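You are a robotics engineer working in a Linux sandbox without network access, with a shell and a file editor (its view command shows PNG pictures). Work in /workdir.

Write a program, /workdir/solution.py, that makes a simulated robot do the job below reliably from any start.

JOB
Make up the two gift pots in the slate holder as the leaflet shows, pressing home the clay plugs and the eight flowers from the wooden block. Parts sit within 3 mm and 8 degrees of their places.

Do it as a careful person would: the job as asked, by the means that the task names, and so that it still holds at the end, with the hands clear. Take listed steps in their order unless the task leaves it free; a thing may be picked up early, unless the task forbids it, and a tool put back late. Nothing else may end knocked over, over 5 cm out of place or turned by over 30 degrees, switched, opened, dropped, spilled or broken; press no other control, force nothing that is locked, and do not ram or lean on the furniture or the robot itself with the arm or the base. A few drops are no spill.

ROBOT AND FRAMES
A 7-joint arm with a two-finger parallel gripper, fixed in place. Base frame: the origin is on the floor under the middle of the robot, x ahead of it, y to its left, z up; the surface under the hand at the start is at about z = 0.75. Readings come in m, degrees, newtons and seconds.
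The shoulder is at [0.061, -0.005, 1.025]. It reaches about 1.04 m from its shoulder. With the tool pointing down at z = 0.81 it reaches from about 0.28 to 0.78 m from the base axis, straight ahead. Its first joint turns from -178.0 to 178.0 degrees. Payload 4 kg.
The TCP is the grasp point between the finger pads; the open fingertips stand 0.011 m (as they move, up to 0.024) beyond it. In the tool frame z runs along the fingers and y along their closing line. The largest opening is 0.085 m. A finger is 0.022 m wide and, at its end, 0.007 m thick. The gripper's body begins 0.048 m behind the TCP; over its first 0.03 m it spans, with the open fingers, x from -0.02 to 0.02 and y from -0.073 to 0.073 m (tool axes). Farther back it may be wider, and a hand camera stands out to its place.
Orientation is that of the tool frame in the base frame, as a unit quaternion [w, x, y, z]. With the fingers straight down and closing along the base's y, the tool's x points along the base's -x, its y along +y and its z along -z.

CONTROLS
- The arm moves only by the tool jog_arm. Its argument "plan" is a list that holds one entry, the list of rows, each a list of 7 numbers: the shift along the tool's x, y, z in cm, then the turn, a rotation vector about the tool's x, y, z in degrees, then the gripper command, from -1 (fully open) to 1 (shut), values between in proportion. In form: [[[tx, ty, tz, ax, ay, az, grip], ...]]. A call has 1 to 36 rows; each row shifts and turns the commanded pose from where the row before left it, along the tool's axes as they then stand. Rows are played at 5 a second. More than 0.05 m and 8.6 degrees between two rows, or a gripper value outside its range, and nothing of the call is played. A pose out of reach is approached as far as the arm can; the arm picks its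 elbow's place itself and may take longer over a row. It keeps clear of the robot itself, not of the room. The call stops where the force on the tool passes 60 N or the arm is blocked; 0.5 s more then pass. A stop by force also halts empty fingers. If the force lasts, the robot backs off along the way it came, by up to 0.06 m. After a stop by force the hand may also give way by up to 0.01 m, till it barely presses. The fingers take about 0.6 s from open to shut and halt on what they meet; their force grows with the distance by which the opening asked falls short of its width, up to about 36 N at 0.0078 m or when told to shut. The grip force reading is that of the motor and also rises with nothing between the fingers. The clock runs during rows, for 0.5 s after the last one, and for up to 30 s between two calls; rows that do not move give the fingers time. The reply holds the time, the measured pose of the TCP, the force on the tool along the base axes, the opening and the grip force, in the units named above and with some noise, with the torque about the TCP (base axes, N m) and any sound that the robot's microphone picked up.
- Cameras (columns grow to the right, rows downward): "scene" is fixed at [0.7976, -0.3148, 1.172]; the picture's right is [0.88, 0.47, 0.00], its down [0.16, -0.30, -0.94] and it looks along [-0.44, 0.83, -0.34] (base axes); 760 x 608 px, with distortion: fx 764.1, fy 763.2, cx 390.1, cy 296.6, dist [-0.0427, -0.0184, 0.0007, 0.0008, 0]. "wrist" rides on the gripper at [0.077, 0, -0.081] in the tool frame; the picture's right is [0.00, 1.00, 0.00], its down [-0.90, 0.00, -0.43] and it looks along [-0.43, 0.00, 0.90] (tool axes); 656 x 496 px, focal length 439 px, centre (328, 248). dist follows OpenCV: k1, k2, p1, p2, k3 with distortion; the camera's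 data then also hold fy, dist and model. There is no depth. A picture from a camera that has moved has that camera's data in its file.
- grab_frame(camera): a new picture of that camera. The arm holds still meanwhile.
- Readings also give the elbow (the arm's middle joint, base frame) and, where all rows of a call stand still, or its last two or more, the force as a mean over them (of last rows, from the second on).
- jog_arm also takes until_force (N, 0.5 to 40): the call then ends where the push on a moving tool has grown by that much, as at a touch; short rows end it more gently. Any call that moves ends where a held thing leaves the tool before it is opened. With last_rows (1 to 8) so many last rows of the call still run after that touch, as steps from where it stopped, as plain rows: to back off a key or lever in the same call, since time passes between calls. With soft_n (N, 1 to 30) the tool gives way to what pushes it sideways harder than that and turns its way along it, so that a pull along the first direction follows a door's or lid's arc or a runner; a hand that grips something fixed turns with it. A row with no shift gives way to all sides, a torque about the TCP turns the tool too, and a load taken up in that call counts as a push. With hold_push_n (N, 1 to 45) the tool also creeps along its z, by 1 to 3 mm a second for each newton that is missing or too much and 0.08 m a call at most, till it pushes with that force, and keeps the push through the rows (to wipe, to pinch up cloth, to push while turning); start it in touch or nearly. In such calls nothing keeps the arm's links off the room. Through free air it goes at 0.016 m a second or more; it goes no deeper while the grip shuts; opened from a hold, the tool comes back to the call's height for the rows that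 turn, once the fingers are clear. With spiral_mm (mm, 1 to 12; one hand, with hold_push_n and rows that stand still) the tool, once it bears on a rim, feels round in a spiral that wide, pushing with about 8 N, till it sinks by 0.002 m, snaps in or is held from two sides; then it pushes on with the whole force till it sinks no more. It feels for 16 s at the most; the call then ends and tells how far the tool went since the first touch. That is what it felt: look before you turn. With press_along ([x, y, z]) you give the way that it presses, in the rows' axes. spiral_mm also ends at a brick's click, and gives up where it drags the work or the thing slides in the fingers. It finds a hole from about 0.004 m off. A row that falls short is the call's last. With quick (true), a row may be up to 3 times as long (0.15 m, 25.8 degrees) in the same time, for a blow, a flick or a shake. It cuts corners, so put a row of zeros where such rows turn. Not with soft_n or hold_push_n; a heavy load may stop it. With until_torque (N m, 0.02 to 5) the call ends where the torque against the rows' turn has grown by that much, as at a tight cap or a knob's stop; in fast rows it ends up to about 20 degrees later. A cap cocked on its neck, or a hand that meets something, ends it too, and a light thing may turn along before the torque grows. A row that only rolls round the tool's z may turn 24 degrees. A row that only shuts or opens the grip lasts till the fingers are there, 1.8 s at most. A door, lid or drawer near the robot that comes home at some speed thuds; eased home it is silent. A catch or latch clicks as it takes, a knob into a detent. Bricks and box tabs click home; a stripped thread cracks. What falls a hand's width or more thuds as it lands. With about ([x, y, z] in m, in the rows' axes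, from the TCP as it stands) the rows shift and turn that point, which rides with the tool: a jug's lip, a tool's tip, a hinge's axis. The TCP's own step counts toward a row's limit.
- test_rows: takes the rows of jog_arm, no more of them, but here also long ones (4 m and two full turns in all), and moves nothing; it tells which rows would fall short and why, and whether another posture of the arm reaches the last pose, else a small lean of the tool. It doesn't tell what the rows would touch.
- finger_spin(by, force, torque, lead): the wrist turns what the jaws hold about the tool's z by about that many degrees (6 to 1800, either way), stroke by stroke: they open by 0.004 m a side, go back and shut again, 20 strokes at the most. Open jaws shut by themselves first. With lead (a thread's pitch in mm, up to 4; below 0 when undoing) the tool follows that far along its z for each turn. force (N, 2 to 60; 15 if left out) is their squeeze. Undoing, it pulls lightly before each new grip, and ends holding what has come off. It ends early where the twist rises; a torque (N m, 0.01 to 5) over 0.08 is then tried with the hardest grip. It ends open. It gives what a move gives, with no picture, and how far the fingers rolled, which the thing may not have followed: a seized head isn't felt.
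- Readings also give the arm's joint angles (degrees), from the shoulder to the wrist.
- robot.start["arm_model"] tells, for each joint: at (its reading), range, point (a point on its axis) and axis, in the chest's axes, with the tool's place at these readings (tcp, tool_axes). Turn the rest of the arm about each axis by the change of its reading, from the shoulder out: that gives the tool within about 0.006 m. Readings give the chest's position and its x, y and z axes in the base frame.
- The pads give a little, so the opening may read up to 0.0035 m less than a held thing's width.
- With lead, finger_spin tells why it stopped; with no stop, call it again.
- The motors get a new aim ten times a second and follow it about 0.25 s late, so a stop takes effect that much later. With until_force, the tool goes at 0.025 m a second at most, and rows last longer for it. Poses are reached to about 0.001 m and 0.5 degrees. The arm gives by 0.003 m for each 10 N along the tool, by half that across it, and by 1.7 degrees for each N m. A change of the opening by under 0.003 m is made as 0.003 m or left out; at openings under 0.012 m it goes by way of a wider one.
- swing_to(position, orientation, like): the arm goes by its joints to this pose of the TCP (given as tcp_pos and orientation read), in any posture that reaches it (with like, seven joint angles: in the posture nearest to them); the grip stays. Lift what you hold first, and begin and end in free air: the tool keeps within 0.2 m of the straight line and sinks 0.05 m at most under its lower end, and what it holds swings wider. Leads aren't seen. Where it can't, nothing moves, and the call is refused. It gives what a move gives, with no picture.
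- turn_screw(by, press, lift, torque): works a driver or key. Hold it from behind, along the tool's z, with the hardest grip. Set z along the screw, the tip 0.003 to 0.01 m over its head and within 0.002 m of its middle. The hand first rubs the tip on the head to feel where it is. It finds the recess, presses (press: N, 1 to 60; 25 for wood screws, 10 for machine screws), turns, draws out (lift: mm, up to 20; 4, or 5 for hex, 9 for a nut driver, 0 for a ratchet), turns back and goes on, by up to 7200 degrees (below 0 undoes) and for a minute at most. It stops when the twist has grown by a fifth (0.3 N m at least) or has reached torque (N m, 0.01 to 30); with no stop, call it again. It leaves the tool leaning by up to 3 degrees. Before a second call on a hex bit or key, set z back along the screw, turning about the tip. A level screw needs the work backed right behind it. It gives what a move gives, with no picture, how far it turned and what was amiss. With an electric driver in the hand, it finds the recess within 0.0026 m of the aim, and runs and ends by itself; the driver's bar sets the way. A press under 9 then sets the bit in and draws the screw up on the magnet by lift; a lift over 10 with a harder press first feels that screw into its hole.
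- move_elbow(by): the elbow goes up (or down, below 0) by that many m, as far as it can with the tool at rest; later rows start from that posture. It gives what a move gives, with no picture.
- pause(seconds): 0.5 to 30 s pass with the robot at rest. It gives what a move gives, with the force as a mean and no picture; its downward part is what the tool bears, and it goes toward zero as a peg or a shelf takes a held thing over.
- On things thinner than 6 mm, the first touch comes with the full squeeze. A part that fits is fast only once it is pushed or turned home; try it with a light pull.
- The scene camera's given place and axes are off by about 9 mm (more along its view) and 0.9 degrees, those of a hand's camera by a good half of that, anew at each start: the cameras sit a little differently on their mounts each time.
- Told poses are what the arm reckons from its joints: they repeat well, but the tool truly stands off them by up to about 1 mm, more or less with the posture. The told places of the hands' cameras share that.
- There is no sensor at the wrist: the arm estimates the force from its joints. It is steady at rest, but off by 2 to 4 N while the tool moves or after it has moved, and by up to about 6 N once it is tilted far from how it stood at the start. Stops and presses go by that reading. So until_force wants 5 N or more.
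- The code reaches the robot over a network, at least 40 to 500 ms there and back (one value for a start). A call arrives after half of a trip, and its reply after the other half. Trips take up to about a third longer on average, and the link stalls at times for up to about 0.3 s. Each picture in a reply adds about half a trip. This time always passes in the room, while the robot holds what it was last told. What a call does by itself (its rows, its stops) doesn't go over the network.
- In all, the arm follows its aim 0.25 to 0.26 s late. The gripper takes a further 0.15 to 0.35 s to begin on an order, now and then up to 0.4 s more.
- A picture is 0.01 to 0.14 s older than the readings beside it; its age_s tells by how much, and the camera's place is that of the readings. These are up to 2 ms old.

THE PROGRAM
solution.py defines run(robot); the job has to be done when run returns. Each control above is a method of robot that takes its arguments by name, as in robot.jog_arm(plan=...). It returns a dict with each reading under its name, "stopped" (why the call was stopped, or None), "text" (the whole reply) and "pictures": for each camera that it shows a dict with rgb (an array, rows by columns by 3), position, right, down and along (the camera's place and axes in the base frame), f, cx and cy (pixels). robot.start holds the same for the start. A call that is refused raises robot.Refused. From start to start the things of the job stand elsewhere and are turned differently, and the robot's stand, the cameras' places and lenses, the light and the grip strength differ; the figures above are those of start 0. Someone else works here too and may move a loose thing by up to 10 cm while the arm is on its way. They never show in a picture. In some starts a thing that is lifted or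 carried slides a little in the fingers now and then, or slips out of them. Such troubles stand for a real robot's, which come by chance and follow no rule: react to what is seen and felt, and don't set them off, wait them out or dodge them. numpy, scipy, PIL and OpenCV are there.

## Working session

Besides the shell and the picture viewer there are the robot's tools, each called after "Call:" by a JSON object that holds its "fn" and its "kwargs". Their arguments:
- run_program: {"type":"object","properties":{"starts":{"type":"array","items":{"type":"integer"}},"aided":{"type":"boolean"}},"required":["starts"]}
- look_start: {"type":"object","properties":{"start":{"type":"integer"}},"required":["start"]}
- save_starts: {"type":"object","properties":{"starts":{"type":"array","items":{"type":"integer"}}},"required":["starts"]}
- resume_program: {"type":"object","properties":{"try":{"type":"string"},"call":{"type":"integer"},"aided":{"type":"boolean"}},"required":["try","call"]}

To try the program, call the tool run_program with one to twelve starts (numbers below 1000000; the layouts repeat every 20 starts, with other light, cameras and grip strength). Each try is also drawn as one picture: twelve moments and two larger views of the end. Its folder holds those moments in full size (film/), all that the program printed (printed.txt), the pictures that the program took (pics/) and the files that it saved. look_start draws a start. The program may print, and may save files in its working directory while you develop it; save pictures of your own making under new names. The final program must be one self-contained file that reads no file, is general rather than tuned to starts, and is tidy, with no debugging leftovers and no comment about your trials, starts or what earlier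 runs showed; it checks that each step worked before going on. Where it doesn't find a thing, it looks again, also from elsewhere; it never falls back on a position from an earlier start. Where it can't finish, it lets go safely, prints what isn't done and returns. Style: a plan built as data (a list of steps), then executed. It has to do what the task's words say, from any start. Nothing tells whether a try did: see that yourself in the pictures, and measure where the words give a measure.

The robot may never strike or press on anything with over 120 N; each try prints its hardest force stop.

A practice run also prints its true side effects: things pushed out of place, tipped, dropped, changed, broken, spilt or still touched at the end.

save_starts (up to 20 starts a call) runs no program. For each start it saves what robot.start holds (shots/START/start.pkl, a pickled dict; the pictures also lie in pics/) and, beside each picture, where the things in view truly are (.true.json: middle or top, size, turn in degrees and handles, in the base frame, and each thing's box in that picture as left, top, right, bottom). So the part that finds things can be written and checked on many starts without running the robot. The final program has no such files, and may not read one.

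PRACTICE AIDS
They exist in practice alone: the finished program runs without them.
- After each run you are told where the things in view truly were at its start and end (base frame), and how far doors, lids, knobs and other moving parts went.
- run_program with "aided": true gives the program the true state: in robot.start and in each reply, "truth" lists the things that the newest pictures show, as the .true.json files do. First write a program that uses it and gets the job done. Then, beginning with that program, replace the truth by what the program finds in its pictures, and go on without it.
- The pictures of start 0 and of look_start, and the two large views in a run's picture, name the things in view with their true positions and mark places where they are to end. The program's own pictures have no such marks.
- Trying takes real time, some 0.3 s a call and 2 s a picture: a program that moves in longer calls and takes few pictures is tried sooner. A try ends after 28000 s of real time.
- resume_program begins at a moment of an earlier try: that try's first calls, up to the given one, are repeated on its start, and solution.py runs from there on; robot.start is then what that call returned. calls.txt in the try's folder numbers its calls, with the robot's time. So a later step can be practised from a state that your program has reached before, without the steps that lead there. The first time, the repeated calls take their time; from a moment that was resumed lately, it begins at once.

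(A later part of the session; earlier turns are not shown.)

```bash
cd /workdir; cat src/e_job.py
```

```text
# ---------------------------------------------------------------- the work

HEADINGS = range(0, 360, 15)
SAFE_GAP = 0.012  # the room that the hand likes to have round it
RELEASE = 0.012  # how far the fingers open to let go


def likest(options, T):
    """Of (tool pose, cost) pairs, the pose that is turned most like T."""
    return min((S for S, _ in options), key=lambda S: norm(S[:3, :3] - T[:3, :3]))


def placings(hold, foot, yaws):
    """Tool poses that stand a part, held like this, upright on a point and turned to each yaw."""
    return [pose(foot, turn("z", yaw)) @ inverse(hold) for yaw in yaws]


class Worker:
    """Carries out the steps of the plan."""

    def __init__(self, robot):
        self.robot, self.arm, self.bench = robot, Arm(robot), Bench()
        self.held, self.hold = None, None  # the part in the fingers, and its pose in the tool frame

    # ---- getting about

    def cheapest(self, options, width, without=None, standoff=0.0, sequel=None):
        """Of (tool pose, cost) pairs the cheapest within reach, with its cost.

        Lack of room for the hand adds to the cost, and so does what sequel(pose) gives for the move that is to follow.
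        """
        obstacles = self.bench.obstacles(without) if self.bench.poses else np.zeros((0, 3))
        priced = [(T, cost + abs(roll_of(T)) / 200 + abs(roll_of(T) - roll_of(self.arm.at)) / 200) for T, cost in options]
        choice, least = None, np.inf
        for T, cost in sorted(priced, key=lambda option: option[1]):
            if cost < least and within_reach(T) and within_reach(raised(T, standoff)):
                gap = np.clip(clearance(T, width, obstacles), 0, SAFE_GAP)
                cost += 2.5 * (SAFE_GAP - gap) / (gap + 0.001)
                cost += sequel(T) if sequel and cost < least else 0
                choice, least = (T, cost) if cost < least else (choice, least)
        return choice, least

    def choose(self, options, width, without=None, standoff=0.0, sequel=None):
        choice, _ = self.cheapest(options, width, without, standoff, sequel)
        if choice is None:
            raise Setback("out of reach")
        debug("choose", choice[:3, 3], "roll", roll_of(choice), "lean", 180 - tilt_of(choice), "gap", clearance(choice, width, self.bench.obstacles(without)) if self.bench.poses else 1, "cost", _)  #DBG
        return choice

    def travel(self, goal):
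        """Up, across and down, with the hand and its load clear of all that stands near the way."""
        arm = self.arm
        load = [apply(self.hold, self.held.shape.body)] if self.held else []
        points = np.vstack(finger_boxes(arm.width) + HAND_BOXES + load)
        hang = max(-(points @ T[2, :3]).min() for T in (arm.at, goal))
        z = self.bench.highest_between(arm.at[:3, 3], goal[:3, 3]) + hang + 0.02
        start, end = (at_height(T, max(z, T[2, 3])) for T in (arm.at, goal))
        if not arm.move(start, start, end, end, end, goal):
            raise Setback("the arm was stopped on its way")
        if norm(arm.at[:3, 3] - goal[:3, 3]) > 0.004:
            arm.move(goal)

    def vantage(self, eyes, target):
        """A tool pose that puts the camera at one of the eyes, the first preferred, with the target well in view."""
        options = []
        for rank, eye in enumerate(eyes):
            for heading in HEADINGS:
                R = hand_down(heading, 25)
                sight = (R @ TOLD_MOUNT[:3, :3]).T @ (target - eye)
                options.append((pose(eye - R @ TOLD_MOUNT[:3, 3], R), rank + 4 * max(0, sight[1] / sight[2] - 0.15)))
        return self.choose(options, OPEN)

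    def above(self, spot, height):
        """A tool pose for looking down on a spot, from as nearly overhead as the arm can."""
        out = np.r_[spot[:2] - SHOULDER[:2], 0]
        eyes = [SHOULDER + unit(out) * r for r in np.linspace(norm(out), 0.5, 6)]
        return self.vantage([np.r_[eye[:2], BOARD_TOP + height] for eye in eyes], np.r_[spot[:2], BOARD_TOP])

    def look_from(self, tool):
        self.travel(tool)
        return self.look()

    def look(self):
        """A picture in which the part in the fingers has been checked, and then blanked out."""
        view = self.arm.look()
        if not self.held:
            return view
        self.check_hold(view)
        return view.without([apply(view.tool @ self.hold, hull) for hull in self.held.shape.hulls])

    def seek(self, part):
        """Look for a part where it was last, then from places all over the board."""
        bench = self.bench
        last = [bench.poses[part][:3, 3]] if part in bench.poses else []
        lookouts = apply(bench.board, grid((-0.18, -0.36, 0.05, 0.27), (-0.06, 0.1), [0]))
        for spot in last + sorted(lookouts, key=lambda p: norm(p - last[0]) if last else 0):
            if bench.find(part, [self.look_from(self.above(spot, 0.48 if self.held else 0.4))]):
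                return
        raise Setback(f"the {part.name} is not to be seen")

    def approach(self, part, options, width, standoff, without=None, sequel=None):
        """Look at a part from over the best of the tool poses that options() gives, following it if it has moved.

        Gives that tool pose, brought up to date.
        """
        for _ in range(4):
            goal = self.choose(options(), width, without, standoff, sequel)
            if self.bench.confirm(part, self.look_from(raised(goal, standoff))):
                return likest(options(), goal)
            self.seek(HOLDER if part in self.bench.seated else part)
        raise Setback(f"the {part.name} does not stay in sight")

    # ---- the first look round

    def survey(self):
        """Find the board and all that stands on it. The scene camera points roughly at the work."""
        arm, bench = self.arm, self.bench
        scene = self.robot.start["pictures"]["scene"]
        eye, along = np.array(scene["position"]), np.array(scene["along"])
        ahead = bearing(eye + along * (0.9 - eye[2]) / along[2] - SHOULDER)
        arm.calibrate()
        arm.move(at_height(arm.at, 1.16))
        views = []
        for offset in (-25, 0, 25, 50, -50):
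            tool = self.above(SHOULDER + turn("z", ahead + offset) @ [0.55, 0, 0], 0.55)
            if not views:
                arm.raise_elbow(tool)
            views.append(self.look_from(tool))
            if len(views) >= 3 and bench.find_board(views):
                break
        else:
            raise Setback("the board is not to be seen")
        parts = (HOLDER, BLOCK, BLUE_POT, GREEN_PLUG, BROWN_PLUG, WHITE_POT)
        for part in [part for part in parts if not bench.find(part, views)]:
            self.seek(part)

    def true_up_camera(self):
        """A thing must seem to be in the same place with the hand turned either way: adjust the camera's mount so."""
        arm, bench = self.arm, self.bench
        part = min((HOLDER, BLOCK), key=lambda part: abs(norm((bench.poses[part][:3, 3] - SHOULDER)[:2]) - 0.45))
        out = (bench.poses[part][:3, 3] - SHOULDER) * [1, 1, 0]
        spot = np.r_[SHOULDER[:2] + unit(out[:2]) * np.clip(norm(out), 0.35, 0.64), 0.96]
        places, slopes = [], []
        for side in (90, -90):
            view = self.look_from(pose(spot, hand_down(bearing(out) + side)))
            if not bench.confirm(part, view):
                self.seek(part)
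                raise Setback(f"the {part.name} has moved")
            places.append(middle(part.shape, bench.poses[part]))
            slopes.append(np.cross(view.tool[:3, :2].T, places[-1] - view.tool[:3, 3]).T[:2])
        error = np.r_[np.degrees(np.linalg.solve(slopes[0] - slopes[1], (places[1] - places[0])[:2])), 0]
        debug("true up", error)  #DBG
        if norm(error) > 2:
            raise Setback(f"the {part.name} has moved")
        arm.mount = pose(rotation=turn(error, norm(error))) @ arm.mount

    def count_flowers(self):
        self.survey_rack()
        if any(self.bench.has_lost(flower) for flower in FLOWERS):
            raise Setback("not all flowers are to be seen")

    def survey_rack(self):
        for _ in range(3):
            view = self.look_from(self.above(self.bench.poses[BLOCK][:3, 3], 0.4))
            if self.bench.confirm(BLOCK, view):
                return self.bench.read_rack(view)
            self.seek(BLOCK)
        raise Setback("the flower block does not stay in sight")

    def face_holder(self):
        """The holder's front is the side with the lettering; left and right are as seen from there."""
        bench, seen = self.bench, []
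        for sideways in (0, 0.1, -0.1):
            for _ in range(2):
                holder = bench.poses[HOLDER] = bench.poses[HOLDER] @ pose(rotation=turn("z", 180))
                eyes = apply(holder, [(sideways, -0.042 - slope * h, h) for slope in (0.48, 0.38) for h in (0.4, 0.32, 0.25)])
                view = self.look_from(self.vantage(eyes, holder[:3, 3]))
                if not bench.confirm(HOLDER, view):
                    self.seek(HOLDER)
                    continue
                seen.append((bench.poses[HOLDER], lettering(view, bench.poses[HOLDER])))
                debug("lettering", seen[-1][1])  #DBG
                if seen[-1][1] > 0.25:
                    return
        raise Setback("the holder's lettering is not to be seen")

    # ---- taking and letting go

    def grasps(self, part, T):
        """Tool poses that take a part at pose T by its waist, with their costs."""
        waist, axis = apply(T, part.waist * UP), T[:3, 2]
        depth = 0.009 if part in FLOWERS else 0.013 if part.shape is POT else 0.005
        if tilt_of(T) < 20:
            tilts = (0, 8, 15, -15, -25) if part in FLOWERS else (0, 12, 20, 28, 36)
            return [(holding(waist, hand_down(heading, tilt), part.width, depth), abs(tilt) / (4 if part in FLOWERS else 8))
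                    for heading in HEADINGS for tilt in tilts]
        options = []
        for heading, tilt in grid(bearing(axis) + np.array([0, 180]), span(48, 4)):
            if part in FLOWERS:
                grasp = holding(waist, hand_down(heading, tilt), part.width, depth)
                low = apply(grasp, np.vstack(finger_boxes(part.width)))[:, 2].min()
                grasp = raised(grasp, max(0, waist[2] - part.shape.radius - low))
            else:
                grasp = holding(apply(T, 0.046 * UP), hand_down(heading, tilt), part.width, 0.012)
            lean = angle(grasp[:3, 2], -axis)
            stood = pose(BOARD_TOP * UP, aligning(axis, UP) @ T[:3, :3]) @ inverse(T) @ grasp
            if apply(stood, np.vstack(HAND_BOXES))[:, 2].min() > BOARD_TOP + 0.025:
                options.append((grasp, lean / 4 if part in FLOWERS else abs(tilt) / 30))
        return options

    def grips(self, part):
        return abs(self.arm.width - part.width) < 0.0035

    def close_on(self, part, T, grasp):
        """Go down to the grasp and shut the fingers on the part at pose T."""
        arm = self.arm
        arm.move(backed(grasp, 0.05))
        if arm.feel_toward(grasp, 8) > 0.005:
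            raise Setback(f"something is in the way to the {part.name}")
        arm.squeeze(part.width, fully=part not in FLOWERS)
        if not self.grips(part):
            raise Setback(f"the fingers did not get the {part.name}")
        self.held, self.hold = part, inverse(arm.at) @ T
        self.hold[1, 3] -= apply(self.hold, part.waist * UP)[1]

    def pick(self, part, sequel):
        """Take a loose part, standing or lying, after a fresh look at it. sequel(hold) prices what is to follow."""
        arm, bench, opening = self.arm, self.bench, min(part.width + 0.022, OPEN)
        arm.open_to(opening)
        grasp = self.approach(part, lambda: self.grasps(part, bench.poses[part]), opening, 0.07, part,
                              lambda grasp: sequel(inverse(grasp) @ bench.poses[part]))
        self.close_on(part, bench.poses[part], grasp)
        del bench.poses[part]
        arm.move(raised(arm.at, 0.02), step=0.01)

    def check_hold(self, view):
        """See that the part is still in the fingers, and how it sits there now."""
        part, T = self.held, view.tool @ self.hold
        if not self.grips(part):
            self.bench.poses[part], self.held = pose([*T[:2, 3], BOARD_TOP]), None
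            raise Setback(f"the {part.name} slipped out of the fingers")
        if part not in FLOWERS:
            slides = grid(span(0.006, 0.001), [0], span(0.012, 0.001)) @ view.tool[:3, :3].T
            T, _ = best_near(part.shape, T, slides, span(12, 3), [view], 3, view.tool[:3, 1], coarse=True)
            T, score = fit(part.shape, T, [view], LOOSE, (10, 6, 4, 3, 2))
            debug_fit(self.bench, part, T, score, view)  #DBG
        debug_hold(self, inverse(view.tool) @ T)  #DBG
        seen = inverse(view.tool) @ T
        if norm(seen[:3, 3] - self.hold[:3, 3]) > 0.0025 or angle(seen[:3, 2], self.hold[:3, 2]) > 2:
            self.hold = seen

    def let_go(self):
        """Open the fingers and lift them clear. Gives the pose at which the part was left."""
        arm, T = self.arm, self.arm.at @ self.hold
        arm.open_to(self.held.width + RELEASE)
        self.held = None
        arm.move(raised(arm.at, 0.07), step=0.02)
        return T

    def stand_aside(self):
        """Stand the held part on a free spot of the board."""
        arm, bench, part = self.arm, self.bench, self.held
        spots = apply(bench.board, grid(span(0.28, 0.04), span(0.12, 0.03), [BOARD.height]))
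        room = cdist(spots[:, :2], np.vstack(bench.bodies())[:, :2]).min(axis=1)
        options = [(T, 4 * norm(spot - arm.at[:3, 3]) + 60 * max(0, 0.08 - gap) + 20 * max(0, norm((spot - SHOULDER)[:2]) - 0.62))
                   for spot, gap in zip(spots, room) if gap > 0.045 for T in placings(self.hold, spot, HEADINGS)]
        goal = self.choose(options, OPEN, standoff=0.08)
        self.look_from(raised(goal, 0.08))
        foot = at_height(arm.at @ self.hold, BOARD_TOP)
        goal = turned(raised(arm.at, BOARD_TOP - (arm.at @ self.hold)[2, 3]), foot[:3, 3], aligning(foot[:3, 2], UP))
        arm.move(raised(goal, 0.065))
        arm.feel_toward(raised(goal, -0.004), 6)
        bench.poses[part] = self.let_go()

    def press(self, home, snaps, limit):
        """Push toward the tool pose home in small steps, till there is one more snap than these or the force is at its limit."""
        arm = self.arm
        for _ in range(20):
            if arm.snaps > snaps or arm.push > limit:
                return True
            if arm.at[2, 3] < home[2, 3] - 0.003:
                break
            arm.move(at_height(home, arm.at[2, 3] - 0.0015))
        return False

    def press_from_above(self, plug, top, limit, without):
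        """Press with the shut fingers on the point that top() gives. True if what is there went home."""
        arm = self.arm

        def touches():
            return [(holding(top(), hand_down(heading, tilt), 0, 0), tilt / 4) for heading in HEADINGS for tilt in (0, 10, 20)]

        arm.open_to(0)
        goal, snaps = self.approach(plug, touches, 0, 0.06, without), arm.snaps
        arm.move(raised(goal, 0.01))
        arm.feel_toward(raised(goal, -0.003), 6)
        home = self.press(raised(goal, -0.002), snaps, limit)
        arm.move(raised(goal, 0.06))
        return home

    # ---- pots and plugs

    def put_in(self, part, side):
        """Set a pot into a socket, or a plug into the pot there with one hole to the front."""
        arm, bench = self.arm, self.bench

        def seatings(hold):
            yaws = yaw_of(bench.poses[HOLDER]) + np.array((0, 120, 240) if part.shape is PLUG else HEADINGS)
            return [(T, 0) for T in placings(hold, bench.seat(part, side) + 0.004 * UP, yaws)]

        def can_be_seated(hold):
            return any(within_reach(T) and within_reach(raised(T, 0.09)) for T, _ in seatings(hold))

        for _ in range(4):
            if not self.held:
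                self.pick(part, lambda hold: 0 if tilt_of(bench.poses[part]) > 20 or can_be_seated(hold) else 50)
            if tilt_of(arm.at @ self.hold) < 40 and can_be_seated(self.hold):
                break
            self.stand_aside()
        else:
            raise Setback(f"the {part.name} cannot be held so as to go in")
        goal = self.approach(HOLDER, lambda: seatings(self.hold), part.width + RELEASE, 0.08)
        arm.move(raised(goal, 0.05))
        if arm.feel_toward(raised(goal, -0.008), 6) > 0.016:
            raise Setback(f"the {part.name} does not go in")
        arm.move(at_height(goal, arm.at[2, 3]))
        bench.poses[part] = pose(bench.seat(part, side), turn("z", yaw_of(self.let_go())))
        bench.seated[part] = side
        if not self.sits_right(part, self.look()):
            del bench.seated[part]
            raise Setback(f"the {part.name} does not sit right")

    def sits_right(self, part, view):
        bench = self.bench
        if not bench.confirm(part, view, 0.006):
            return False
        off = bench.poses[part][:3, 3] - bench.seat(part, bench.seated[part])
        skew = wrap(yaw_of(bench.poses[part]) - yaw_of(bench.poses[HOLDER]), 120) if part.shape is PLUG else 0
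        debug("sits", part.name, off * 1000, skew)  #DBG
        return norm(off[:2]) < 0.003 and abs(off[2]) < 0.005 and abs(skew) < 4

    def press_plug(self, plug):
        if not self.press_from_above(plug, lambda: apply(self.bench.poses[plug], HOLES["middle"]), 32, plug):
            raise Setback(f"the {plug.name} did not go home")
        self.sits_right(plug, self.look())  #DBG

    # ---- flowers

    def draw_flower(self, flower, sequel):
        """Draw a flower of this kind out of the block, holding it by its head."""
        arm, bench, opening = self.arm, self.bench, flower.width + 0.02
        hole = next(hole for hole in bench.rack if bench.rack[hole] is flower)
        arm.open_to(opening)
        grasp = self.approach(BLOCK, lambda: self.grasps(flower, bench.in_rack(hole)), opening, 0.09, hole,
                              lambda grasp: sequel(inverse(grasp) @ bench.in_rack(hole)))
        del bench.rack[hole]
        self.close_on(flower, bench.in_rack(hole), grasp)
        arm.move(raised(arm.at, 0.028), step=0.007)
        self.look()  #DBG

    def fetch(self, flower, sequel):
        """Take a flower of this kind: one that has fallen, or else one from the block."""
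        bench = self.bench
        if bench.has_lost(flower):
            self.survey_rack()
        if bench.has_lost(flower):
            self.seek(flower)
            self.pick(flower, sequel)
        else:
            bench.poses.pop(flower, None)
            self.draw_flower(flower, sequel)

    def sight_stem(self, near):
        """Hold the flower before the bare board, near this tool pose, and see where its stem ends."""
        bench, flower = self.bench, self.held
        near = pose([*near[:2, 3], 1.0], aligning(near[:3, 2], -UP) @ near[:3, :3])
        things = np.vstack(bench.bodies())
        options = []
        for shift in disc(0.15, 0.025):
            T = pose(shift) @ near
            eye, tip = (T @ self.arm.mount)[:3, 3], (T @ self.hold)[:3, 3]
            ray = unit(tip - eye)
            behind = apply(inverse(bench.board), eye + ray * (BOARD_TOP - eye[2]) / ray[2])
            room = min(norm(np.cross(things - eye, ray), axis=1).min(), (BOARD.size / 2 - np.abs(behind))[:2].min())
            options.append((T, 5 * norm(shift) + 100 * max(0, 0.04 - room)))
        view = self.look_from(self.choose(options, flower.width))
        T = view.tool @ self.hold
        tip = stem_tip(view, apply(T, flower.waist * UP), T[:3, 3])
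        if tip is None:
            raise Setback(f"the stem of the {flower.name} is not to be seen")
        head, ray = apply(T, flower.waist * UP) - view.camera[:3, 3], view.ray(tip)
        far = head @ ray + np.sqrt(max(0, flower.waist ** 2 - norm(np.cross(head, ray)) ** 2))
        T = turned(T, apply(T, flower.waist * UP), aligning(T[:3, 2], head - far * ray))
        debug_hold(self, inverse(view.tool) @ T)  #DBG
        self.hold = inverse(view.tool) @ T

    def plantings(self, hold, plug, hole):
        """Tool poses that have a stem, held like this, home in its hole."""
        foot = self.bench.in_plug(plug, hole)[:3, 3]
        outward = yaw_of(self.bench.poses[plug]) + bearing(HOLES[hole])
        stem = hand_down(outward) @ hold[:3, 2]
        upright = turn(np.cross(stem, UP), max(0, angle(stem, UP) - 1.5)) @ hand_down(outward)
        return [(pose(foot - R @ hold[:3, 3], R), 0) for R in (turn("z", heading) @ upright for heading in HEADINGS)]

    def insert(self, plug, hole):
        """Bring the held flower's stem over its hole by sight and feel it in. True if it also went home."""
        arm, bench, flower = self.arm, self.bench, self.held
        width = flower.width + RELEASE / 2
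        self.sight_stem(self.choose(self.plantings(self.hold, plug, hole), width, plug, 0.06))
        home = self.approach(plug, lambda: self.plantings(self.hold, plug, hole), width, 0.06, plug)
        arm.move(raised(home, PLANTED_DEPTH + 0.008), step=0.015)
        view = self.look()
        if not bench.confirm(plug, view, 0.003):
            raise Setback(f"the {plug.name} has moved")
        error = bench.in_plug(plug, hole)[:3, 3] - (view.tool @ self.hold)[:3, 3]
        debug("aim", error * 1000)  #DBG
        home, snaps = pose(error) @ view.tool, arm.snaps
        arm.move(raised(home, PLANTED_DEPTH + 0.006))
        for _ in range(4):
            before = arm.at[2, 3]
            left = arm.feel_toward(raised(home, 0.001), 5, step=0.0015)
            if left < 0.002 or arm.snaps > snaps or before - arm.at[2, 3] < 0.0006:
                break
        if left > 0.008 and arm.snaps == snaps and self.grips(flower):
            short = PLANTED_DEPTH - 0.001 - (arm.at[2, 3] - home[2, 3])
            debug("short", short * 1000)  #DBG
            self.hold = inverse(arm.at) @ raised(arm.at @ self.hold, short if short > -0.009 else 0)
            raise Setback(f"the {flower.name} does not go in")
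        fast = self.grips(flower) and self.press(home, snaps, 22)
        debug("depth", (home[2, 3] - arm.at[2, 3] + PLANTED_DEPTH) * 1000, "snap", arm.snaps - snaps)  #DBG
        return fast

    def plant(self, flower, plug, hole):
        """Set a flower into its hole, see that it stands there, and press it home."""
        bench, fast = self.bench, False
        if (plug, hole) not in bench.planted:
            if not self.held:
                self.fetch(flower, lambda hold: self.cheapest(
                    self.plantings(hold, plug, hole), flower.width + RELEASE / 2, plug, 0.07)[1])
            fast = self.insert(plug, hole)
            self.let_go()
            share = bench.has_colour(flower, bench.in_plug(plug, hole), [self.look()])
            debug("head", share)  #DBG
            if share < 0.3:
                raise Setback(f"the {flower.name} does not stand in its hole")
            bench.planted[plug, hole] = flower
        if not fast and not self.press_from_above(
                plug, lambda: apply(bench.in_plug(plug, hole), flower.shape.height * UP), 20, (plug, hole)):
            del bench.planted[plug, hole]
            raise Setback(f"the {flower.name} did not go home")

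    # ---- after a setback, and at the end

    def recover(self):
        """Come up clear of everything, with the fingers open unless they hold a part."""
        arm = self.arm
        if not self.held and arm.width < OPEN - 0.025:
            arm.open_to(arm.width + 0.02)
        arm.move(at_height(arm.at, max(arm.at[2, 3], 0.95)), step=0.02)

    def finish(self):
        """Put down what is still held, and lift the hand away."""
        self.recover()
        if self.held:
            self.stand_aside()
        self.arm.open_to(OPEN)
        self.arm.move(at_height(self.arm.at, max(self.arm.at[2, 3], 1.05)))
        self.look_from(self.above(self.bench.poses[HOLDER][:3, 3], 0.4))  #DBG


# ---------------------------------------------------------------- the plan

OUTER_HOLES = ("front", "back left", "back right")
PLAN = [
    ("look over the bench", Worker.survey, ()),
    ("true up the camera", Worker.true_up_camera, ()),
    ("count the flowers", Worker.count_flowers, ()),
    ("find the holder's front", Worker.face_holder, ()),
    ("white pot into the left socket", Worker.put_in, (WHITE_POT, "left")),
    ("blue pot into the right socket", Worker.put_in, (BLUE_POT, "right")),
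    ("green plug into the white pot", Worker.put_in, (GREEN_PLUG, "left")),
    ("press the green plug home", Worker.press_plug, (GREEN_PLUG,)),
    ("brown plug into the blue pot", Worker.put_in, (BROWN_PLUG, "right")),
    ("press the brown plug home", Worker.press_plug, (BROWN_PLUG,)),
    *[(f"bunny tail into the green plug, {hole}", Worker.plant, (BUNNY_TAIL, GREEN_PLUG, hole)) for hole in OUTER_HOLES],
    *[(f"statice into the brown plug, {hole}", Worker.plant, (STATICE, BROWN_PLUG, hole)) for hole in OUTER_HOLES],
    ("cotton boll into the green plug, middle", Worker.plant, (COTTON_BOLL, GREEN_PLUG, "middle")),
    ("straw flower into the brown plug, middle", Worker.plant, (STRAW_FLOWER, BROWN_PLUG, "middle")),
]
TRIES = 5


def carry_out(worker, name, action, arguments):
    for _ in range(TRIES):
        try:
            debug("=====", name)  #DBG
            worker.arm.raise_elbow()
            action(worker, *arguments)
            return True
        except (Setback, worker.robot.Refused) as setback:
            print(f"{name}: {setback}")
            debug("SETBACK", setback)  #DBG
            with suppress(worker.robot.Refused):
                worker.recover()
    return False


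def run(robot):
    worker, steps = Worker(robot), list(PLAN)
    while steps and carry_out(worker, *steps[0]):
        steps.pop(0)
    carry_out(worker, "clear the hand", Worker.finish, ())
    print("Not done: " + "; ".join(name for name, *_ in steps) if steps else "Both gift pots are made up.")
```

```bash
cd /workdir; cat src/b_vision.py src/d_bench.py src/z_debug.py
```

```text
# ---------------------------------------------------------------- pictures

TOLD_MOUNT = pose([0.0767, 0, -0.0813], turn("y", -25.59) @ turn("z", 90))  # the wrist camera in the tool frame
STANDING = (0.004, 0.004, 0.002, 0.003, 0.003, 0.1)  # how far a fit may move a pose: x, y, z, and turns about them
LOOSE = (0.004, 0.004, 0.003, 0.08, 0.08, 0.2)


def sample(image, uv):
    flat = np.asarray(uv, np.float32).reshape(-1, 2)
    padded = np.zeros((len(flat) // 1024 * 1024 + 1024, 2), np.float32)
    padded[:len(flat)] = np.clip(flat, -9, 9999)
    values = cv2.remap(image, padded.reshape(-1, 1024, 2), None, cv2.INTER_LINEAR)
    return values.reshape(len(padded), -1)[:len(flat)].reshape(np.shape(uv)[:-1] + image.shape[2:])


class View:
    """A picture of the wrist camera, with the place it was taken from."""

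    def __init__(self, picture, mount):
        told = pose(picture["position"], np.column_stack([picture[k] for k in ("right", "down", "along")]))
        self.tool = told @ inverse(TOLD_MOUNT)
        self.camera = self.tool @ mount
        self.f, self.centre = picture["f"], np.array([picture["cx"], picture["cy"]]) - 0.5
        self.rgb = np.float32(picture["rgb"])
        self.smooth = cv2.GaussianBlur(self.rgb, (0, 0), 1.0)
        self.tone = cv2.GaussianBlur(np.sqrt(self.rgb), (0, 0), 0.7)
        self.clear = np.pad(np.ones(np.array(self.rgb.shape[:2]) - 8, np.uint8), 4)
        self.grains = {}

    def without(self, hulls):
        """The same view, taking no notice of the pixels that each set of points encloses."""
        view = copy.copy(self)
        view.clear, view.grains = self.clear.copy(), {}
        for points in hulls:
            if apply(inverse(self.camera), points)[:, 2].min() > 0.005:
                cv2.fillConvexPoly(view.clear, cv2.convexHull(self.project(points).astype(np.int32)), 0)
        return view

    def project(self, points):
        q = (points - self.camera[:3, 3]) @ self.camera[:3, :3]
        return q[..., :2] / np.maximum(q[..., 2:], 1e-3) * self.f + self.centre

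    def ray(self, uv):
        return self.camera[:3, :3] @ unit(np.r_[uv - self.centre, self.f])

    def shows(self, uv):
        return sample(self.clear, uv) > 0

    def eye(self, T):
        return apply(inverse(T), self.camera[:3, 3])

    def trace(self, edges, T):
        """Edge points of a shape at pose T: their places, their pixels and their normals in the picture."""
        P = apply(T, edges[:, :3])
        uv = self.project(P)
        t = unit(self.project(P + 1e-4 * edges[:, 3:] @ T[:3, :3].T) - uv)
        return P, uv, np.c_[t[:, 1], -t[:, 0]]

    def grain(self, blur):
        """For each pixel the direction of its edge (as a doubled angle), and whether the pixel counts."""
        if blur not in self.grains:
            gx, gy = (cv2.Sobel(self.tone, -1, *d, scale=1 / 8) for d in ((1, 0), (0, 1)))
            xx, yy, xy = (gx * gx).sum(axis=2), (gy * gy).sum(axis=2), (gx * gy).sum(axis=2)
            field = cv2.GaussianBlur(np.dstack([xx - yy, 2 * xy]) / (xx + yy + 0.03)[..., None], (0, 0), blur)
            self.grains[blur] = np.dstack([field * self.clear[..., None], self.clear])
        return self.grains[blur]

    def roughness(self):
        light = cv2.GaussianBlur(self.tone.sum(axis=2), (0, 0), 1.2)
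        slope = np.hypot(cv2.Sobel(light, -1, 1, 0), cv2.Sobel(light, -1, 0, 1)) / (light + 1)
        return cv2.GaussianBlur(np.minimum(slope, 0.1), (0, 0), 4)

    def nearest_edges(self, uv, normals, reach):
        """How many pixels along each normal the next edge lies, and whether there is one."""
        s = np.arange(-reach - 1, reach + 1.01, 0.5)
        cuts = uv[:, None] + s[:, None] * normals[:, None]
        along = normals[:, None, ::-1] * [-1, 1]
        tones = sum(sample(self.tone, cuts + k * along) for k in (-1.5, 0, 1.5)) / 3
        g = norm(tones[:, 2:] - tones[:, :-2], axis=2)
        a, b, c, s = g[:, :-2], g[:, 1:-1], g[:, 2:], s[2:-2]
        merit = np.where((b >= a) & (b >= c) & (b > 0.12), np.minimum(b, 1) * np.exp(-(s / reach) ** 2), 0)
        best = np.arange(len(uv)), merit.argmax(axis=1)
        offset = s[best[1]] + 0.25 * (a - c)[best] / np.minimum((a - 2 * b + c)[best], -1e-6)
        return offset, (merit[best] > 0) & self.shows(uv)


def scores(shape, T, shifts, views, blur, coarse=False, least=0.6):
    """How well the pictures' edges follow the shape's (1 at best), for each shift of pose T.

    The score falls off if less than the share least of the shape is in sight.
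    """
    total, count, whole = 0, 0, 0
    for view in views:
        P, uv, n = view.trace(shape.outline(view.eye(T))[::2] if coarse else shape.edges(view.eye(T)), T)
        weight = 1 / np.exp(-cdist(uv, uv, "sqeuclidean") / 16).sum(axis=1)
        axes = view.camera[:3, :3]
        q = np.float32((P - view.camera[:3, 3]) @ axes) + np.float32(shifts @ axes)[:, None]
        seen = sample(view.grain(blur), q[..., :2] * (view.f / q[..., 2:]) + np.float32(view.centre))
        total += seen[..., 0] @ (weight * (n[:, 0] ** 2 - n[:, 1] ** 2)) + seen[..., 1] @ (weight * 2 * n[:, 0] * n[:, 1])
        count += seen[..., 2] @ weight
        whole = max(whole, weight.sum())
    return total / np.maximum(count, least * whole)


def best_near(shape, T, shifts, spins, views, blur, axis=UP, coarse=False):
    """The best scoring pose among the shifts of T and its spins about the shape's middle."""
    tries = [turned(T, middle(shape, T), turn(axis, spin)) for spin in spins]
    s = np.array([scores(shape, S, shifts, views, blur, coarse) for S in tries])
    i, j = np.unravel_index(s.argmax(), s.shape)
    return pose(shifts[j]) @ tries[i], s.max()


def fit(shape, T, views, slack, reaches=(5, 4, 3, 2, 2), least=0.6):
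    """Draw the shape's edges onto those of the pictures. Gives the pose and its score."""
    slack, moved = np.array(slack), np.zeros(6)
    for reach in reaches:
        J, r = [], []
        for view in views:
            P, uv, n = view.trace(shape.edges(view.eye(T)), T)
            offset, found = view.nearest_edges(uv, n, reach)
            slope = np.stack([((view.project(P + 1e-4 * e) - uv) * n).sum(axis=1) * 1e4 for e in np.eye(3)], axis=1)
            J.append(np.c_[slope, np.cross(P - T[:3, 3], slope)][found] * slack)
            r.append(offset[found])
        J, r, step = np.vstack(J), np.concatenate(r), np.zeros(6)
        for _ in range(8):
            w = 1 / (1 + ((r - J @ step) / max(0.5, reach / 4)) ** 2)
            step = np.linalg.solve(J.T * w @ J + 4 * np.eye(6), J.T @ (w * r) - 4 * moved)
        moved += step
        shift, spin = np.split(step * slack, 2)
        T = pose(T[:3, 3] + shift, Rotation.from_rotvec(spin).as_matrix() @ T[:3, :3])
    return T, scores(shape, T, np.zeros((1, 3)), views, 0.5, least=least)[0]


def true_mount(picture):
    """Where the camera really sits on the hand, from how it sees the open fingers; and the fit's score."""
    view, T = View(picture, TOLD_MOUNT), np.eye(4)
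    view.camera = TOLD_MOUNT
    for half, step, blur in ((0.02, 0.001, 3), (0.001, 0.00025, 1)):
        T, _ = best_near(PADS, T, grid(*[span(half, step)] * 3), [0], [view], blur)
    T, score = fit(PADS, T, [view], [0.01] * 6, (5, 4, 3, 2, 2, 1.5))
    return inverse(T) @ TOLD_MOUNT, score


def lettering(view, holder):
    """How brightly a line of text stands out on the side of the holder that faces its -y."""
    face = apply(holder, grid(span(0.018, 0.001), [-0.042], np.arange(1, 30) / 1000)).reshape(-1, 29, 3)
    light = np.log(sample(view.rgb, view.project(face)).mean(axis=2) + 4)
    return np.median(light[:, 10:20].max(axis=1) - np.maximum(light[:, :10].min(axis=1), light[:, 20:].min(axis=1)))


def stem_tip(view, head, tip):
    """The pixel where a stem ends that is expected to run from head to tip, or None if no stem shows.

    The stem is a thin line that is greener than what lies on both sides of it.
    """
    log = np.log(cv2.GaussianBlur(view.rgb, (0, 0), 0.8) + 4)
    green = log @ np.float32([-0.1, 0.8, -1])
    head, tip = view.project(np.array([head, tip]))
    along = unit(tip - head)
    across, steps = along[::-1] * [-1, 1], np.arange(25, 320)
    offsets = grid(span(8, 2), span(0.3, 0.008))
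    tracks = head + steps[:, None] * along + (offsets[:, :1] + offsets[:, 1:] * steps)[..., None] * across
    ridge = np.mean([sample(green, tracks + k * across) for k in (-1, 0, 1)], axis=0)
    ridge -= np.maximum(*[sample(green, tracks + k * across) for k in (-8, 8)])
    level = 0.15
    for _ in range(2):
        sums = np.cumsum(np.clip(ridge, 0, 4 * level) - level, axis=1)
        gain = sums - np.minimum.accumulate(sums[:, :50], axis=1)[:, np.minimum(np.arange(len(steps)), 49)]
        track, end = np.unravel_index(gain.argmax(), gain.shape)
        level = max(0.05, np.median(ridge[track, max(0, end - 15):end + 1]) / 2)
    debug("tip", tip, tracks[track, end] - tip, "gain", gain.max(), "level", level)  #DBG
    return tracks[track, end] if gain.max() > 10 * level else None


# ---------------------------------------------------------------- what lies where

SURE = 0.55  # the score from which a fit is believed


class Bench:
    """What is known of the things on the table, and how to find them in pictures."""

    def __init__(self):
        self.board, self.grey = None, None
        self.poses = {}  # the holder, the block, pots, plugs, and flowers that have fallen
        self.seated = {}  # pot or plug: side of the holder
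        self.rack = {}  # hole of the block: flower
        self.planted = {}  # (plug, hole): flower

    def shape_of(self, part):
        if part is HOLDER:
            return holder_shape(self.seated.values())
        return POTTED if part.shape is PLUG and part in self.seated else part.shape

    def seat(self, part, side):
        """Where the foot of a pot or plug belongs."""
        return apply(self.poses[HOLDER], SOCKETS[side] + (PLUG_SEAT * UP if part.shape is PLUG else 0))

    def in_rack(self, hole):
        return self.poses[BLOCK] @ pose(RACK[hole])

    def in_plug(self, plug, hole):
        return pose(apply(self.poses[plug], HOLES[hole]) - PLANTED_DEPTH * UP)

    def standing_flowers(self, without=None):
        return ([(flower, self.in_rack(hole)) for hole, flower in self.rack.items() if hole != without] +
                [(flower, self.in_plug(*place)) for place, flower in self.planted.items() if place != without])

    def has_lost(self, flower):
        return [kind for kind, _ in self.standing_flowers()].count(flower) < FLOWERS[flower]

    def past_flowers(self, view):
        return view.without([apply(T, hull) for flower, T in self.standing_flowers() for hull in flower.shape.hulls])

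    def bodies(self, without=None):
        """Points on each thing."""
        things = [(part, T) for part, T in self.poses.items() if part is not without]
        return [apply(T, part.shape.body) for part, T in things + self.standing_flowers(without)]

    def obstacles(self, without=None):
        """The things, and a funnel round the board beyond which the leaflet and other things stand."""
        x, y, _ = BOARD.size / 2
        behind = [(s, y + 0.02 + h / 2, h) for s, h in grid(span(0.46, 0.02), np.arange(0, 0.28, 0.02))]
        beside = [(side * (x + 0.08 + h / 2), s, h) for side, s, h in grid((1, -1), span(y, 0.02), np.arange(0, 0.15, 0.02))]
        return np.vstack(self.bodies(without) + [apply(self.board, behind + beside)])

    def highest_between(self, a, b):
        points = np.vstack(self.bodies() + [[[*a[:2], BOARD_TOP + PLUG.height]]])
        near = cdist(points[:, :2], np.linspace(a[:2], b[:2], 20)).min(axis=1) < 0.14
        return points[near, 2].max()

    def spots(self, part):
        """A grid over the board and the table round it, each point at the height at which the part would rest there."""
        points = apply(self.board, grid(span(0.49, 0.005), span(0.24, 0.005), [0]))
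        bases = [] if isinstance(part.shape, Slab) else [base for base in (HOLDER, BLOCK) if base in self.poses]
        for slab, T in [(BOARD, self.board)] + [(base.shape, self.poses[base]) for base in bases]:
            over = (np.abs(apply(inverse(T), points)) < slab.size / 2 + 0.003)[:, :2].all(axis=1)
            points[over, 2] = T[2, 3] + slab.height
        if HOLDER in bases and isinstance(part.shape, Lathe):
            points = np.vstack([points] + [self.seat(part, side) for side in SOCKETS])
        return points

    def mismatch(self, rgb, colour):
        """Under 1 where the pixels may be of this colour."""
        log = np.log((rgb + 4) / (self.grey + 4))
        seen = np.stack([log.mean(axis=-1), log[..., 0] - log[..., 1], log[..., 2] - log[..., 1]], axis=-1)
        leeway = 0.22 + 0.25 * np.hypot(*colour[1:3])
        return norm((seen - colour[:3]) / [colour[3], leeway, leeway], axis=-1)

    def coloured(self, points, colour, views):
        """For each point the share of the views in which it has this colour."""
        shown = np.array([view.shows(view.project(points)) for view in views])
        match = np.array([self.mismatch(sample(view.smooth, view.project(points)), colour) < 1 for view in views])
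        return (shown & match).sum(axis=0) / np.maximum(shown.sum(axis=0), 1)

    def has_colour(self, part, T, views):
        """The share of the part at pose T that has its colour. A lying flower must show its stem, too."""
        if part not in FLOWERS:
            return self.coloured(apply(T, part.shape.height * 0.8 * UP) + disc(0.012, 0.006), part.colour, views).mean()
        head = self.coloured(middle(part.shape, T) + disc(0.004, 0.002), part.colour, views).mean()
        stem = self.coloured(apply(T, line([0, 0, 0], (part.waist - 0.015) * UP, 12)[:, :3]), STEM_COLOUR, views).mean()
        return head if tilt_of(T) < 20 else min(head, stem)

    def find_board(self, views):
        """The board is the plain rectangle. Its y axis is set to point away from the robot."""
        axis, kernel = span(0.7, 0.005), span(0.45, 0.005)
        centre = np.mean([view.camera[:3, 3] for view in views], axis=0) * [1, 1, 0]
        points = centre + grid(axis, axis, [BOARD_TOP])
        rough = np.min([np.where(v.shows(v.project(points)), sample(v.roughness(), v.project(points)), 1) for v in views], axis=0)
        plain = np.float32(rough < np.sort(rough)[int(BOARD.size[:2].prod() / 2 / 0.005 ** 2)]).reshape(len(axis), -1)
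        guesses = []
        for yaw in range(0, 180, 3):
            beyond = (np.abs(grid(kernel, kernel, [0]) @ turn("z", yaw)) - BOARD.size / 2)[:, :2].max(axis=1)
            weights = np.float32(beyond < -0.005) - 2 * (np.abs(beyond - 0.01) < 0.015)
            share = cv2.filter2D(plain, -1, weights.reshape(len(kernel), -1))
            guesses.append((at_height(pose(points[share.argmax()], turn("z", yaw)), TABLE_TOP), share.max()))
        guesses = [best_near(BOARD, T, disc(0.06, 0.004), span(2, 1), views, 2)[0] for T, _ in best(guesses, 4)]
        (T, score), = best([fit(BOARD, T, views, STANDING) for T in guesses], 1)
        debug("board", T[:3, 3], yaw_of(T), score)  #DBG
        if score < 0.3:
            return False
        away = T[:3, 1] @ (T[:3, 3] - SHOULDER) > 0
        self.board = pose([*T[:2, 3], TABLE_TOP], turn("z", yaw_of(T) + (0 if away else 180)))
        top = apply(self.board, grid(span(0.33, 0.01), span(0.15, 0.01), [BOARD.height]))
        self.grey = np.median(np.vstack([sample(v.rgb, v.project(top))[v.shows(v.project(top))] for v in views]), axis=0)
        return True

    def find(self, part, views):
        """Search the whole bench for a part, standing or lying."""
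        shape, spots, views = self.shape_of(part), self.spots(part), [self.past_flowers(view) for view in views]
        rests = [] if part in FLOWERS else [(np.eye(4), range(0, 180, 5) if isinstance(shape, Slab) else [0])]
        rests += [(shape.resting(part.lies_at), range(0, 360, 3 if part in FLOWERS else 12))] if part.lies_at else []
        fits = []
        for rest, spins in rests:
            likely = spots[self.coloured(spots + middle(shape, rest), part.colour, views) > 0.5]
            tiles, guesses = np.floor(likely[:, :2] / 0.1), []
            for tile in np.unique(tiles, axis=0):
                here = likely[(tiles == tile).all(axis=1)]
                centre = here.mean(axis=0)
                guesses.append(best_near(shape, pose(centre) @ rest, here - centre, spins, views, 2.5, coarse=True))
            fits += [self.closer(part, T, views, 0.006) for T, _ in best(guesses, 8)]
            if any(score > 0.7 for _, score in fits):
                break
        debug("find", part.name, [score for _, score in best(fits, 3)])  #DBG
        return bool(fits) and self.believe(part, *best(fits, 1)[0])

    def closer(self, part, T, views, reach):
        """The best pose of a part within reach of T, and its score."""
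        shape, upright = self.shape_of(part), tilt_of(T) < 20
        if reach:
            spins = [0] if upright and isinstance(shape, Lathe) else span(9, 3)
            T, _ = best_near(shape, T, disc(reach, reach / 6), spins, views, 2, coarse=True)
        T, score = fit(shape, T, views, STANDING if upright or part in FLOWERS else LOOSE, least=0.6 if reach else 0.3)
        if reach and upright and part.shape is PLUG:
            T, _ = best_near(shape, T, disc(0, 1), span(60, 5), views, 1)
            T, score = fit(shape, T, views, STANDING)
        return T, score * (part is HOLDER or part is BLOCK or part in self.seated or self.has_colour(part, T, views) > 0.5)

    def believe(self, part, T, score):
        """Note a part's pose if its score allows. What sits in the holder moves with it."""
        if score < SURE:
            return False
        if part in (HOLDER, BLOCK) and part in self.poses:
            if abs(wrap(yaw_of(T) - yaw_of(self.poses[part]))) > 90:
                T = T @ pose(rotation=turn("z", 180))
            for other in self.seated if part is HOLDER else ():
                self.poses[other] = T @ inverse(self.poses[HOLDER]) @ self.poses[other]
        self.poses[part] = T
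        return True

    def confirm(self, part, view, reach=0.012):
        """Is the part still about where it was? If so its pose is brought up to date."""
        view = self.past_flowers(view)
        T, score = self.closer(part, self.poses[part], [view], 0)
        moved, better = self.closer(part, self.poses[part], [view], reach)
        debug("  direct", score, "searched", better)  #DBG
        if better > score + 0.04:
            T, score = moved, better
        debug_fit(self, part, T, score, view)  #DBG
        return self.believe(part, T, score)

    def read_rack(self, view):
        """Note which flower stands in which hole of the block."""
        self.rack = {}
        for hole in range(len(RACK)):
            (flower, share), = best([(f, self.has_colour(f, self.in_rack(hole), [view])) for f in FLOWERS], 1)
            if share > 0.6:
                self.rack[hole] = flower
        debug("rack", [f.name[:3] for f in self.rack.values()])  #DBG


def best(scored, n):
    return sorted(scored, key=lambda pair: -pair[1])[:n]


import pickle, time
np.set_printoptions(precision=4, suppress=True, linewidth=200)
DBG = dict(calls=0, pics=[], f=None, truth=[], t0=time.time())
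def debug(*a):
    if DBG['f'] is None: DBG['f'] = open('debug.txt', 'w', buffering=1)
    def f(x):
        if isinstance(x, (float, np.floating)): return '%.3g' % x
        if isinstance(x, list): return '[' + ' '.join(f(y) for y in x) + ']'
        if isinstance(x, np.ndarray): return str(np.round(x, 4) if np.abs(x).max() < 1.3 else np.round(x, 1))
        return str(x)
    print(DBG['calls'], *[f(x) for x in a], file=DBG['f'])
def debug_reply(arm):
    r = arm.reply
    if r is not arm.robot.start: DBG['calls'] += 1
    extra = [l[:70] for l in r['text'].split('\n') if not l.startswith(('t:', 'tcp_pos', 'orientation', 'wrist_', 'gripper_', 'joint', 'elbow', 'chest', 'mean force', 'truth'))]
    debug('  jog', '%.0f' % r['t'], np.round(arm.at[:3, 3] * 1000, 1), 'F', np.round(r['wrist_force'], 1).tolist(), 'w', arm.width * 1000, 'g', r['gripper_force'], 'J3', r['joint angles'][2], 'J7', r['joint angles'][6], *extra)
def debug_picture(arm, reply):
    DBG['calls'] += 1; DBG['truth'] = reply.get('truth') or []
    with open('views.pkl', 'ab') as f: pickle.dump((DBG['calls'], arm.mount, arm.width, DBG['truth']), f)
def near_truth(part, c):
    key = {'slate holder': 'slate', 'flower block': 'flower block', 'white pot': 'white gift', 'blue pot': 'blue gift', 'green plug': 'green clay', 'brown plug': 'brown clay'}.get(part.name, 'wired ' + part.name)
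    ts = [t for t in DBG['truth'] if t['name'].startswith(key)]
    return min(ts, key=lambda t: norm(c - t['centre'])) if ts else None
def centre(shape, T): return apply(T, [0, 0, shape.height / 2])
def debug_fit(bench, part, T, score, view):
    c = centre(part.shape, T); t = near_truth(part, c)
    debug('fit', part.name, c, 'yaw %.1f tilt %.1f' % (yaw_of(T), tilt_of(T)), 'score', score, *(('err', np.round((c - t['centre']) * 1000, 1).tolist(), wrap(yaw_of(T) - t['yaw'], 60), t['tilt']) if t else ()))
def debug_tip(view, olive, guess, tip, gain):
    debug('tip', guess, tip - guess, 'gain', gain)
def debug_hold(w, H):
    p = w.held; c = centre(p.shape, w.arm.at @ H); t = near_truth(p, c)
    debug('hold', p.name, np.round(H[:3, 3] * 1000, 1).tolist(), 'change', np.round((H[:3, 3] - w.hold[:3, 3]) * 1000, 1).tolist(), angle(H[:3, 2], w.hold[:3, 2]),
          *(('truth in hand', np.round(apply(inverse(w.arm.at), t['centre']) * 1000, 1).tolist(), 'mine', np.round(centre(p.shape, H) * 1000, 1).tolist(), 'tilt', t['tilt']) if t else ()))
```

```bash
cd /workdir; cat build.py edit.py util.py end_check.py slides.py exp.py; ls runs; ls runs/020_start80 | head -20
```

```text
import sys, glob
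final = len(sys.argv) > 1 and sys.argv[1] == 'final'
files = sorted(f for f in glob.glob('src/*.py') if not (final and 'z_debug' in f))
text = ''.join(open(f).read() for f in files)
if final: text = ''.join(l for l in text.splitlines(True) if not l.rstrip().endswith('#DBG'))
elif len(sys.argv) > 1: text += open(sys.argv[1]).read()
open('solution.py', 'w').write(text)
compile(text, 'solution.py', 'exec'); print(len(text.splitlines()), 'lines')
def sub(path, pairs):
    s=open(path).read()
    for a,b in pairs:
        if isinstance(a,tuple):
            i=s.index(a[0]); j=s.index(a[1],i) if a[1] else len(s); s=s[:i]+b+s[j:]
        else:
            assert s.count(a)==1,(a,s.count(a)); s=s.replace(a,b)
    open(path,'w').write(s)
import cv2, numpy as np
def sheet(ims, path, cols=3, scale=1.0):
    ims=[cv2.resize(i,None,fx=scale,fy=scale,interpolation=cv2.INTER_AREA if scale<1 else cv2.INTER_CUBIC) for i in ims]
    h=max(i.shape[0] for i in ims); w=max(i.shape[1] for i in ims)
    rows=(len(ims)+cols-1)//cols
    out=np.zeros((rows*h,cols*w,3),np.uint8)
    for k,i in enumerate(ims):
        if i.ndim==2: i=np.dstack([i]*3)
        out[k//cols*h:k//cols*h+i.shape[0],k%cols*w:k%cols*w+i.shape[1]]=i
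    cv2.imwrite(path,out[:,:,::-1])
import glob, json
def pics(run, cam='wrist'):
    out=[]
    for f in sorted(glob.glob(f'runs/{run}/pics/*_{cam}.png')):
        p=json.load(open(f[:-4]+'.json')); p={k:(np.array(v) if isinstance(v,list) else v) for k,v in p.items()}
        p['rgb']=cv2.imread(f)[:,:,::-1].copy(); p['n']=int(f.split('/')[-1].split('_')[0]); out.append(p)
    return out
def truth(start):
    T={}
    for c in ['scene','wrist']:
        for t in json.load(open(f'shots/{start%20}/pics/000_{c}.true.json'))['things']: T.setdefault(t['name'],{})[tuple(t['centre'])]=t
    return {k:list(v.values()) for k,v in T.items()}
import pickle
def log(run):
    return pickle.load(open(f'runs/{run}/log.pkl','rb'))
def things(L):
    T={}
    for l in L:
        for t in l[2]: T.setdefault(t['name'],{})[tuple(t['centre'])]=t
    return {k:list(v.values()) for k,v in T.items()}
def views(run):
    """dict: my call number -> (picture, mount, width, truth)"""
    L=[]
    with open(f'runs/{run}/views.pkl','rb') as f:
        while True:
            try: L.append(pickle.load(f))
            except EOFError: break
    files=sorted(glob.glob(f'runs/{run}/pics/*_wrist.png'), key=lambda f:int(f.split('/')[-1].split('_')[0]))[1:]
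    class D(dict):
        def __getitem__(s,k):
            f,l=dict.__getitem__(s,k)
            p=json.load(open(f[:-4]+'.json')); p={k:(np.array(v) if isinstance(v,list) else v) for k,v in p.items()}
            p['rgb']=cv2.imread(f)[:,:,::-1].copy()
            return (p,)+tuple(l[1:])
    if len(files)!=len(L): print('count differs',len(files),len(L))
    return D({l[0]:(f,l) for f,l in zip(files,L)})
def crops(run, ns, path='v/a.png', box=(90,400,180,480), cols=4, scale=1.3):
    V=views(run); ims=[]
    for n in ns:
        im=V[n][0]['rgb'][box[0]:box[1],box[2]:box[3]].copy(); cv2.putText(im,str(n),(5,20),0,0.6,(255,0,0),2); ims.append(im)
    sheet(ims,path,cols,scale)
import sys,glob,pickle,numpy as np
def load(d):
    L=[]
    with open(d+'/views.pkl','rb') as f:
        while True:
            try: L.append(pickle.load(f))
            except EOFError: break
    return L
def judge(tr):
    H=[t for t in tr if t['name'].startswith('slate')]
    if not H: return 'no holder'
    H=H[0]; a=np.radians(H['yaw']); R=np.array([[np.cos(a),np.sin(a),0],[-np.sin(a),np.cos(a),0],[0,0,1]])
    outer=[15*np.array([np.cos(b),np.sin(b)]) for b in np.radians([-90,30,150])]
    want={'white':[(-52,0,796)],'blue':[(52,0,796)],'green':[(-52,0,802)],'brown':[(52,0,802)],
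      'wired bunny':[(-52+x,y,854) for x,y in outer],'wired statice':[(52+x,y,851) for x,y in outer],'wired cotton':[(-52,0,869)],'wired straw':[(52,0,868)]}
    out=[]
    for k,ps in want.items():
        got=[(R@(np.subtract(t['centre'],[*H['centre'][:2],0])*1000),t) for t in tr if t['name'].startswith(k)]
        for p in ps:
            if not got: out.append(k+' unseen'); continue
            q,t=min(got,key=lambda g:np.linalg.norm(g[0]-p)); e=q-p
            s='%s %.1f'%(k.split()[-1][:3],np.hypot(*e[:2]))
            if abs(e[2])>0.5: s+=' Z%+.0f'%e[2]
            if t.get('tilt',0)>0: s+=' T%d'%t['tilt']
            if k in('green','brown'): s+=' %+d°'%((t['yaw']-H['yaw']+60)%120-60)
            out.append(s)
    return ' | '.join(out)
if __name__=='__main__':
  for d in sorted(sum([glob.glob(f'runs/{a}_*') for a in sys.argv[1:]],[])):
    print(d[5:],judge(load(d)[-1][3]))
import sys,re,glob,numpy as np
for d in sorted(glob.glob(f'runs/{sys.argv[1]}_*')):
    last=None; step=''
    for l in open(d+'/debug.txt'):
        if '=====' in l: last=None; step=l.split('=====')[1].strip()
        m=re.match(r'(\d+) hold .*truth in hand \[(.*?)\] mine \[(.*?)\] tilt (\d+)',l)
        if m:
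            p=np.array(m.group(2).split(),float); q=np.array(m.group(3).split(),float)
            if last is None and np.linalg.norm(p-q)>3.2: print(d[5:],m.group(1),step,'first off',p-q,m.group(4))
            if last is not None and np.linalg.norm(p-last)>1.9: print(d[5:],m.group(1),step,'slid',np.round(p-last,1),'tilt',m.group(4))
            last=p
        if 'SETBACK' in l or 'thud' in l or 'crack' in l or 'left the' in l or 'leaves' in l: print(d[5:],step,'|',l.strip()[:150])

def run(robot):
    arm = Arm(robot); arm.grip = 1 - 2*0.041/OPEN
    home = arm.at.copy()
    def info(tag):
        print(tag, 'w %.1f g %.1f Fz %.1f z %.1f' % (arm.width*1000, arm.reply['gripper_force'], arm.push, (arm.at[2,3]-home[2,3])*1000), 'CRACK' if 'crack' in arm.reply['text'] else '')
    def press():
        out = []
        for k in range(8):
            arm.move(raised(arm.at, -0.0015)); out.append('%.1f@%.1f%s' % (arm.push, (arm.at[2,3]-home[2,3])*1000, '!' if 'crack' in arm.reply['text'] else ''))
            if arm.push > 15: break
        print('   press', *out); arm.move(raised(arm.at, 0.003)); 
    for name, asks in (('cotton', (25, 21.8, 18.6, 15.4, 'p', 12.2, 9, 0)), ('straw', (24, 20.8, 17.6, 14.4, 'p', 11.2, 8, 0))):
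        print(name)
        for w in asks:
            if w == 'p': press(); continue
            arm.open_to(w/1000); info('ask %.1f' % w); arm.wait(); info('    wait')
        arm.look(); arm.open_to(0.04); arm.move(home); arm.look()
        arm.move(raised(home, 0.05))
        if name == 'cotton':
            home = pose([-0.0448, 0.0401, -0.001]) @ home
            arm.move(raised(home, 0.05)); arm.move(home, step=0.01)
002_start5
003_start5
004_start13
005_start13
006_start13
007_start20
007_start21
007_start22
007_start23
007_start25
007_start26
007_start27
007_start28
007_start30
007_start32
007_start35
007_start39
008_start40
008_start41
008_start43
008_start45
008_start50
008_start52
008_start55
008_start59
009_start0
010_start33
011_start60
011_start61
011_start62
011_start63
011_start64
011_start65
012_start62
013_start62
014_start62
015_start62
017_start66
018_start67
019_start68
019_start69
019_start70
019_start71
019_start72
019_start74
019_start75
019_start76
019_start77
019_start78
019_start79
019_start80
020_start80
calls.txt
debug.txt
film
film.png
pics
printed.txt
solution.py
views.pkl
```

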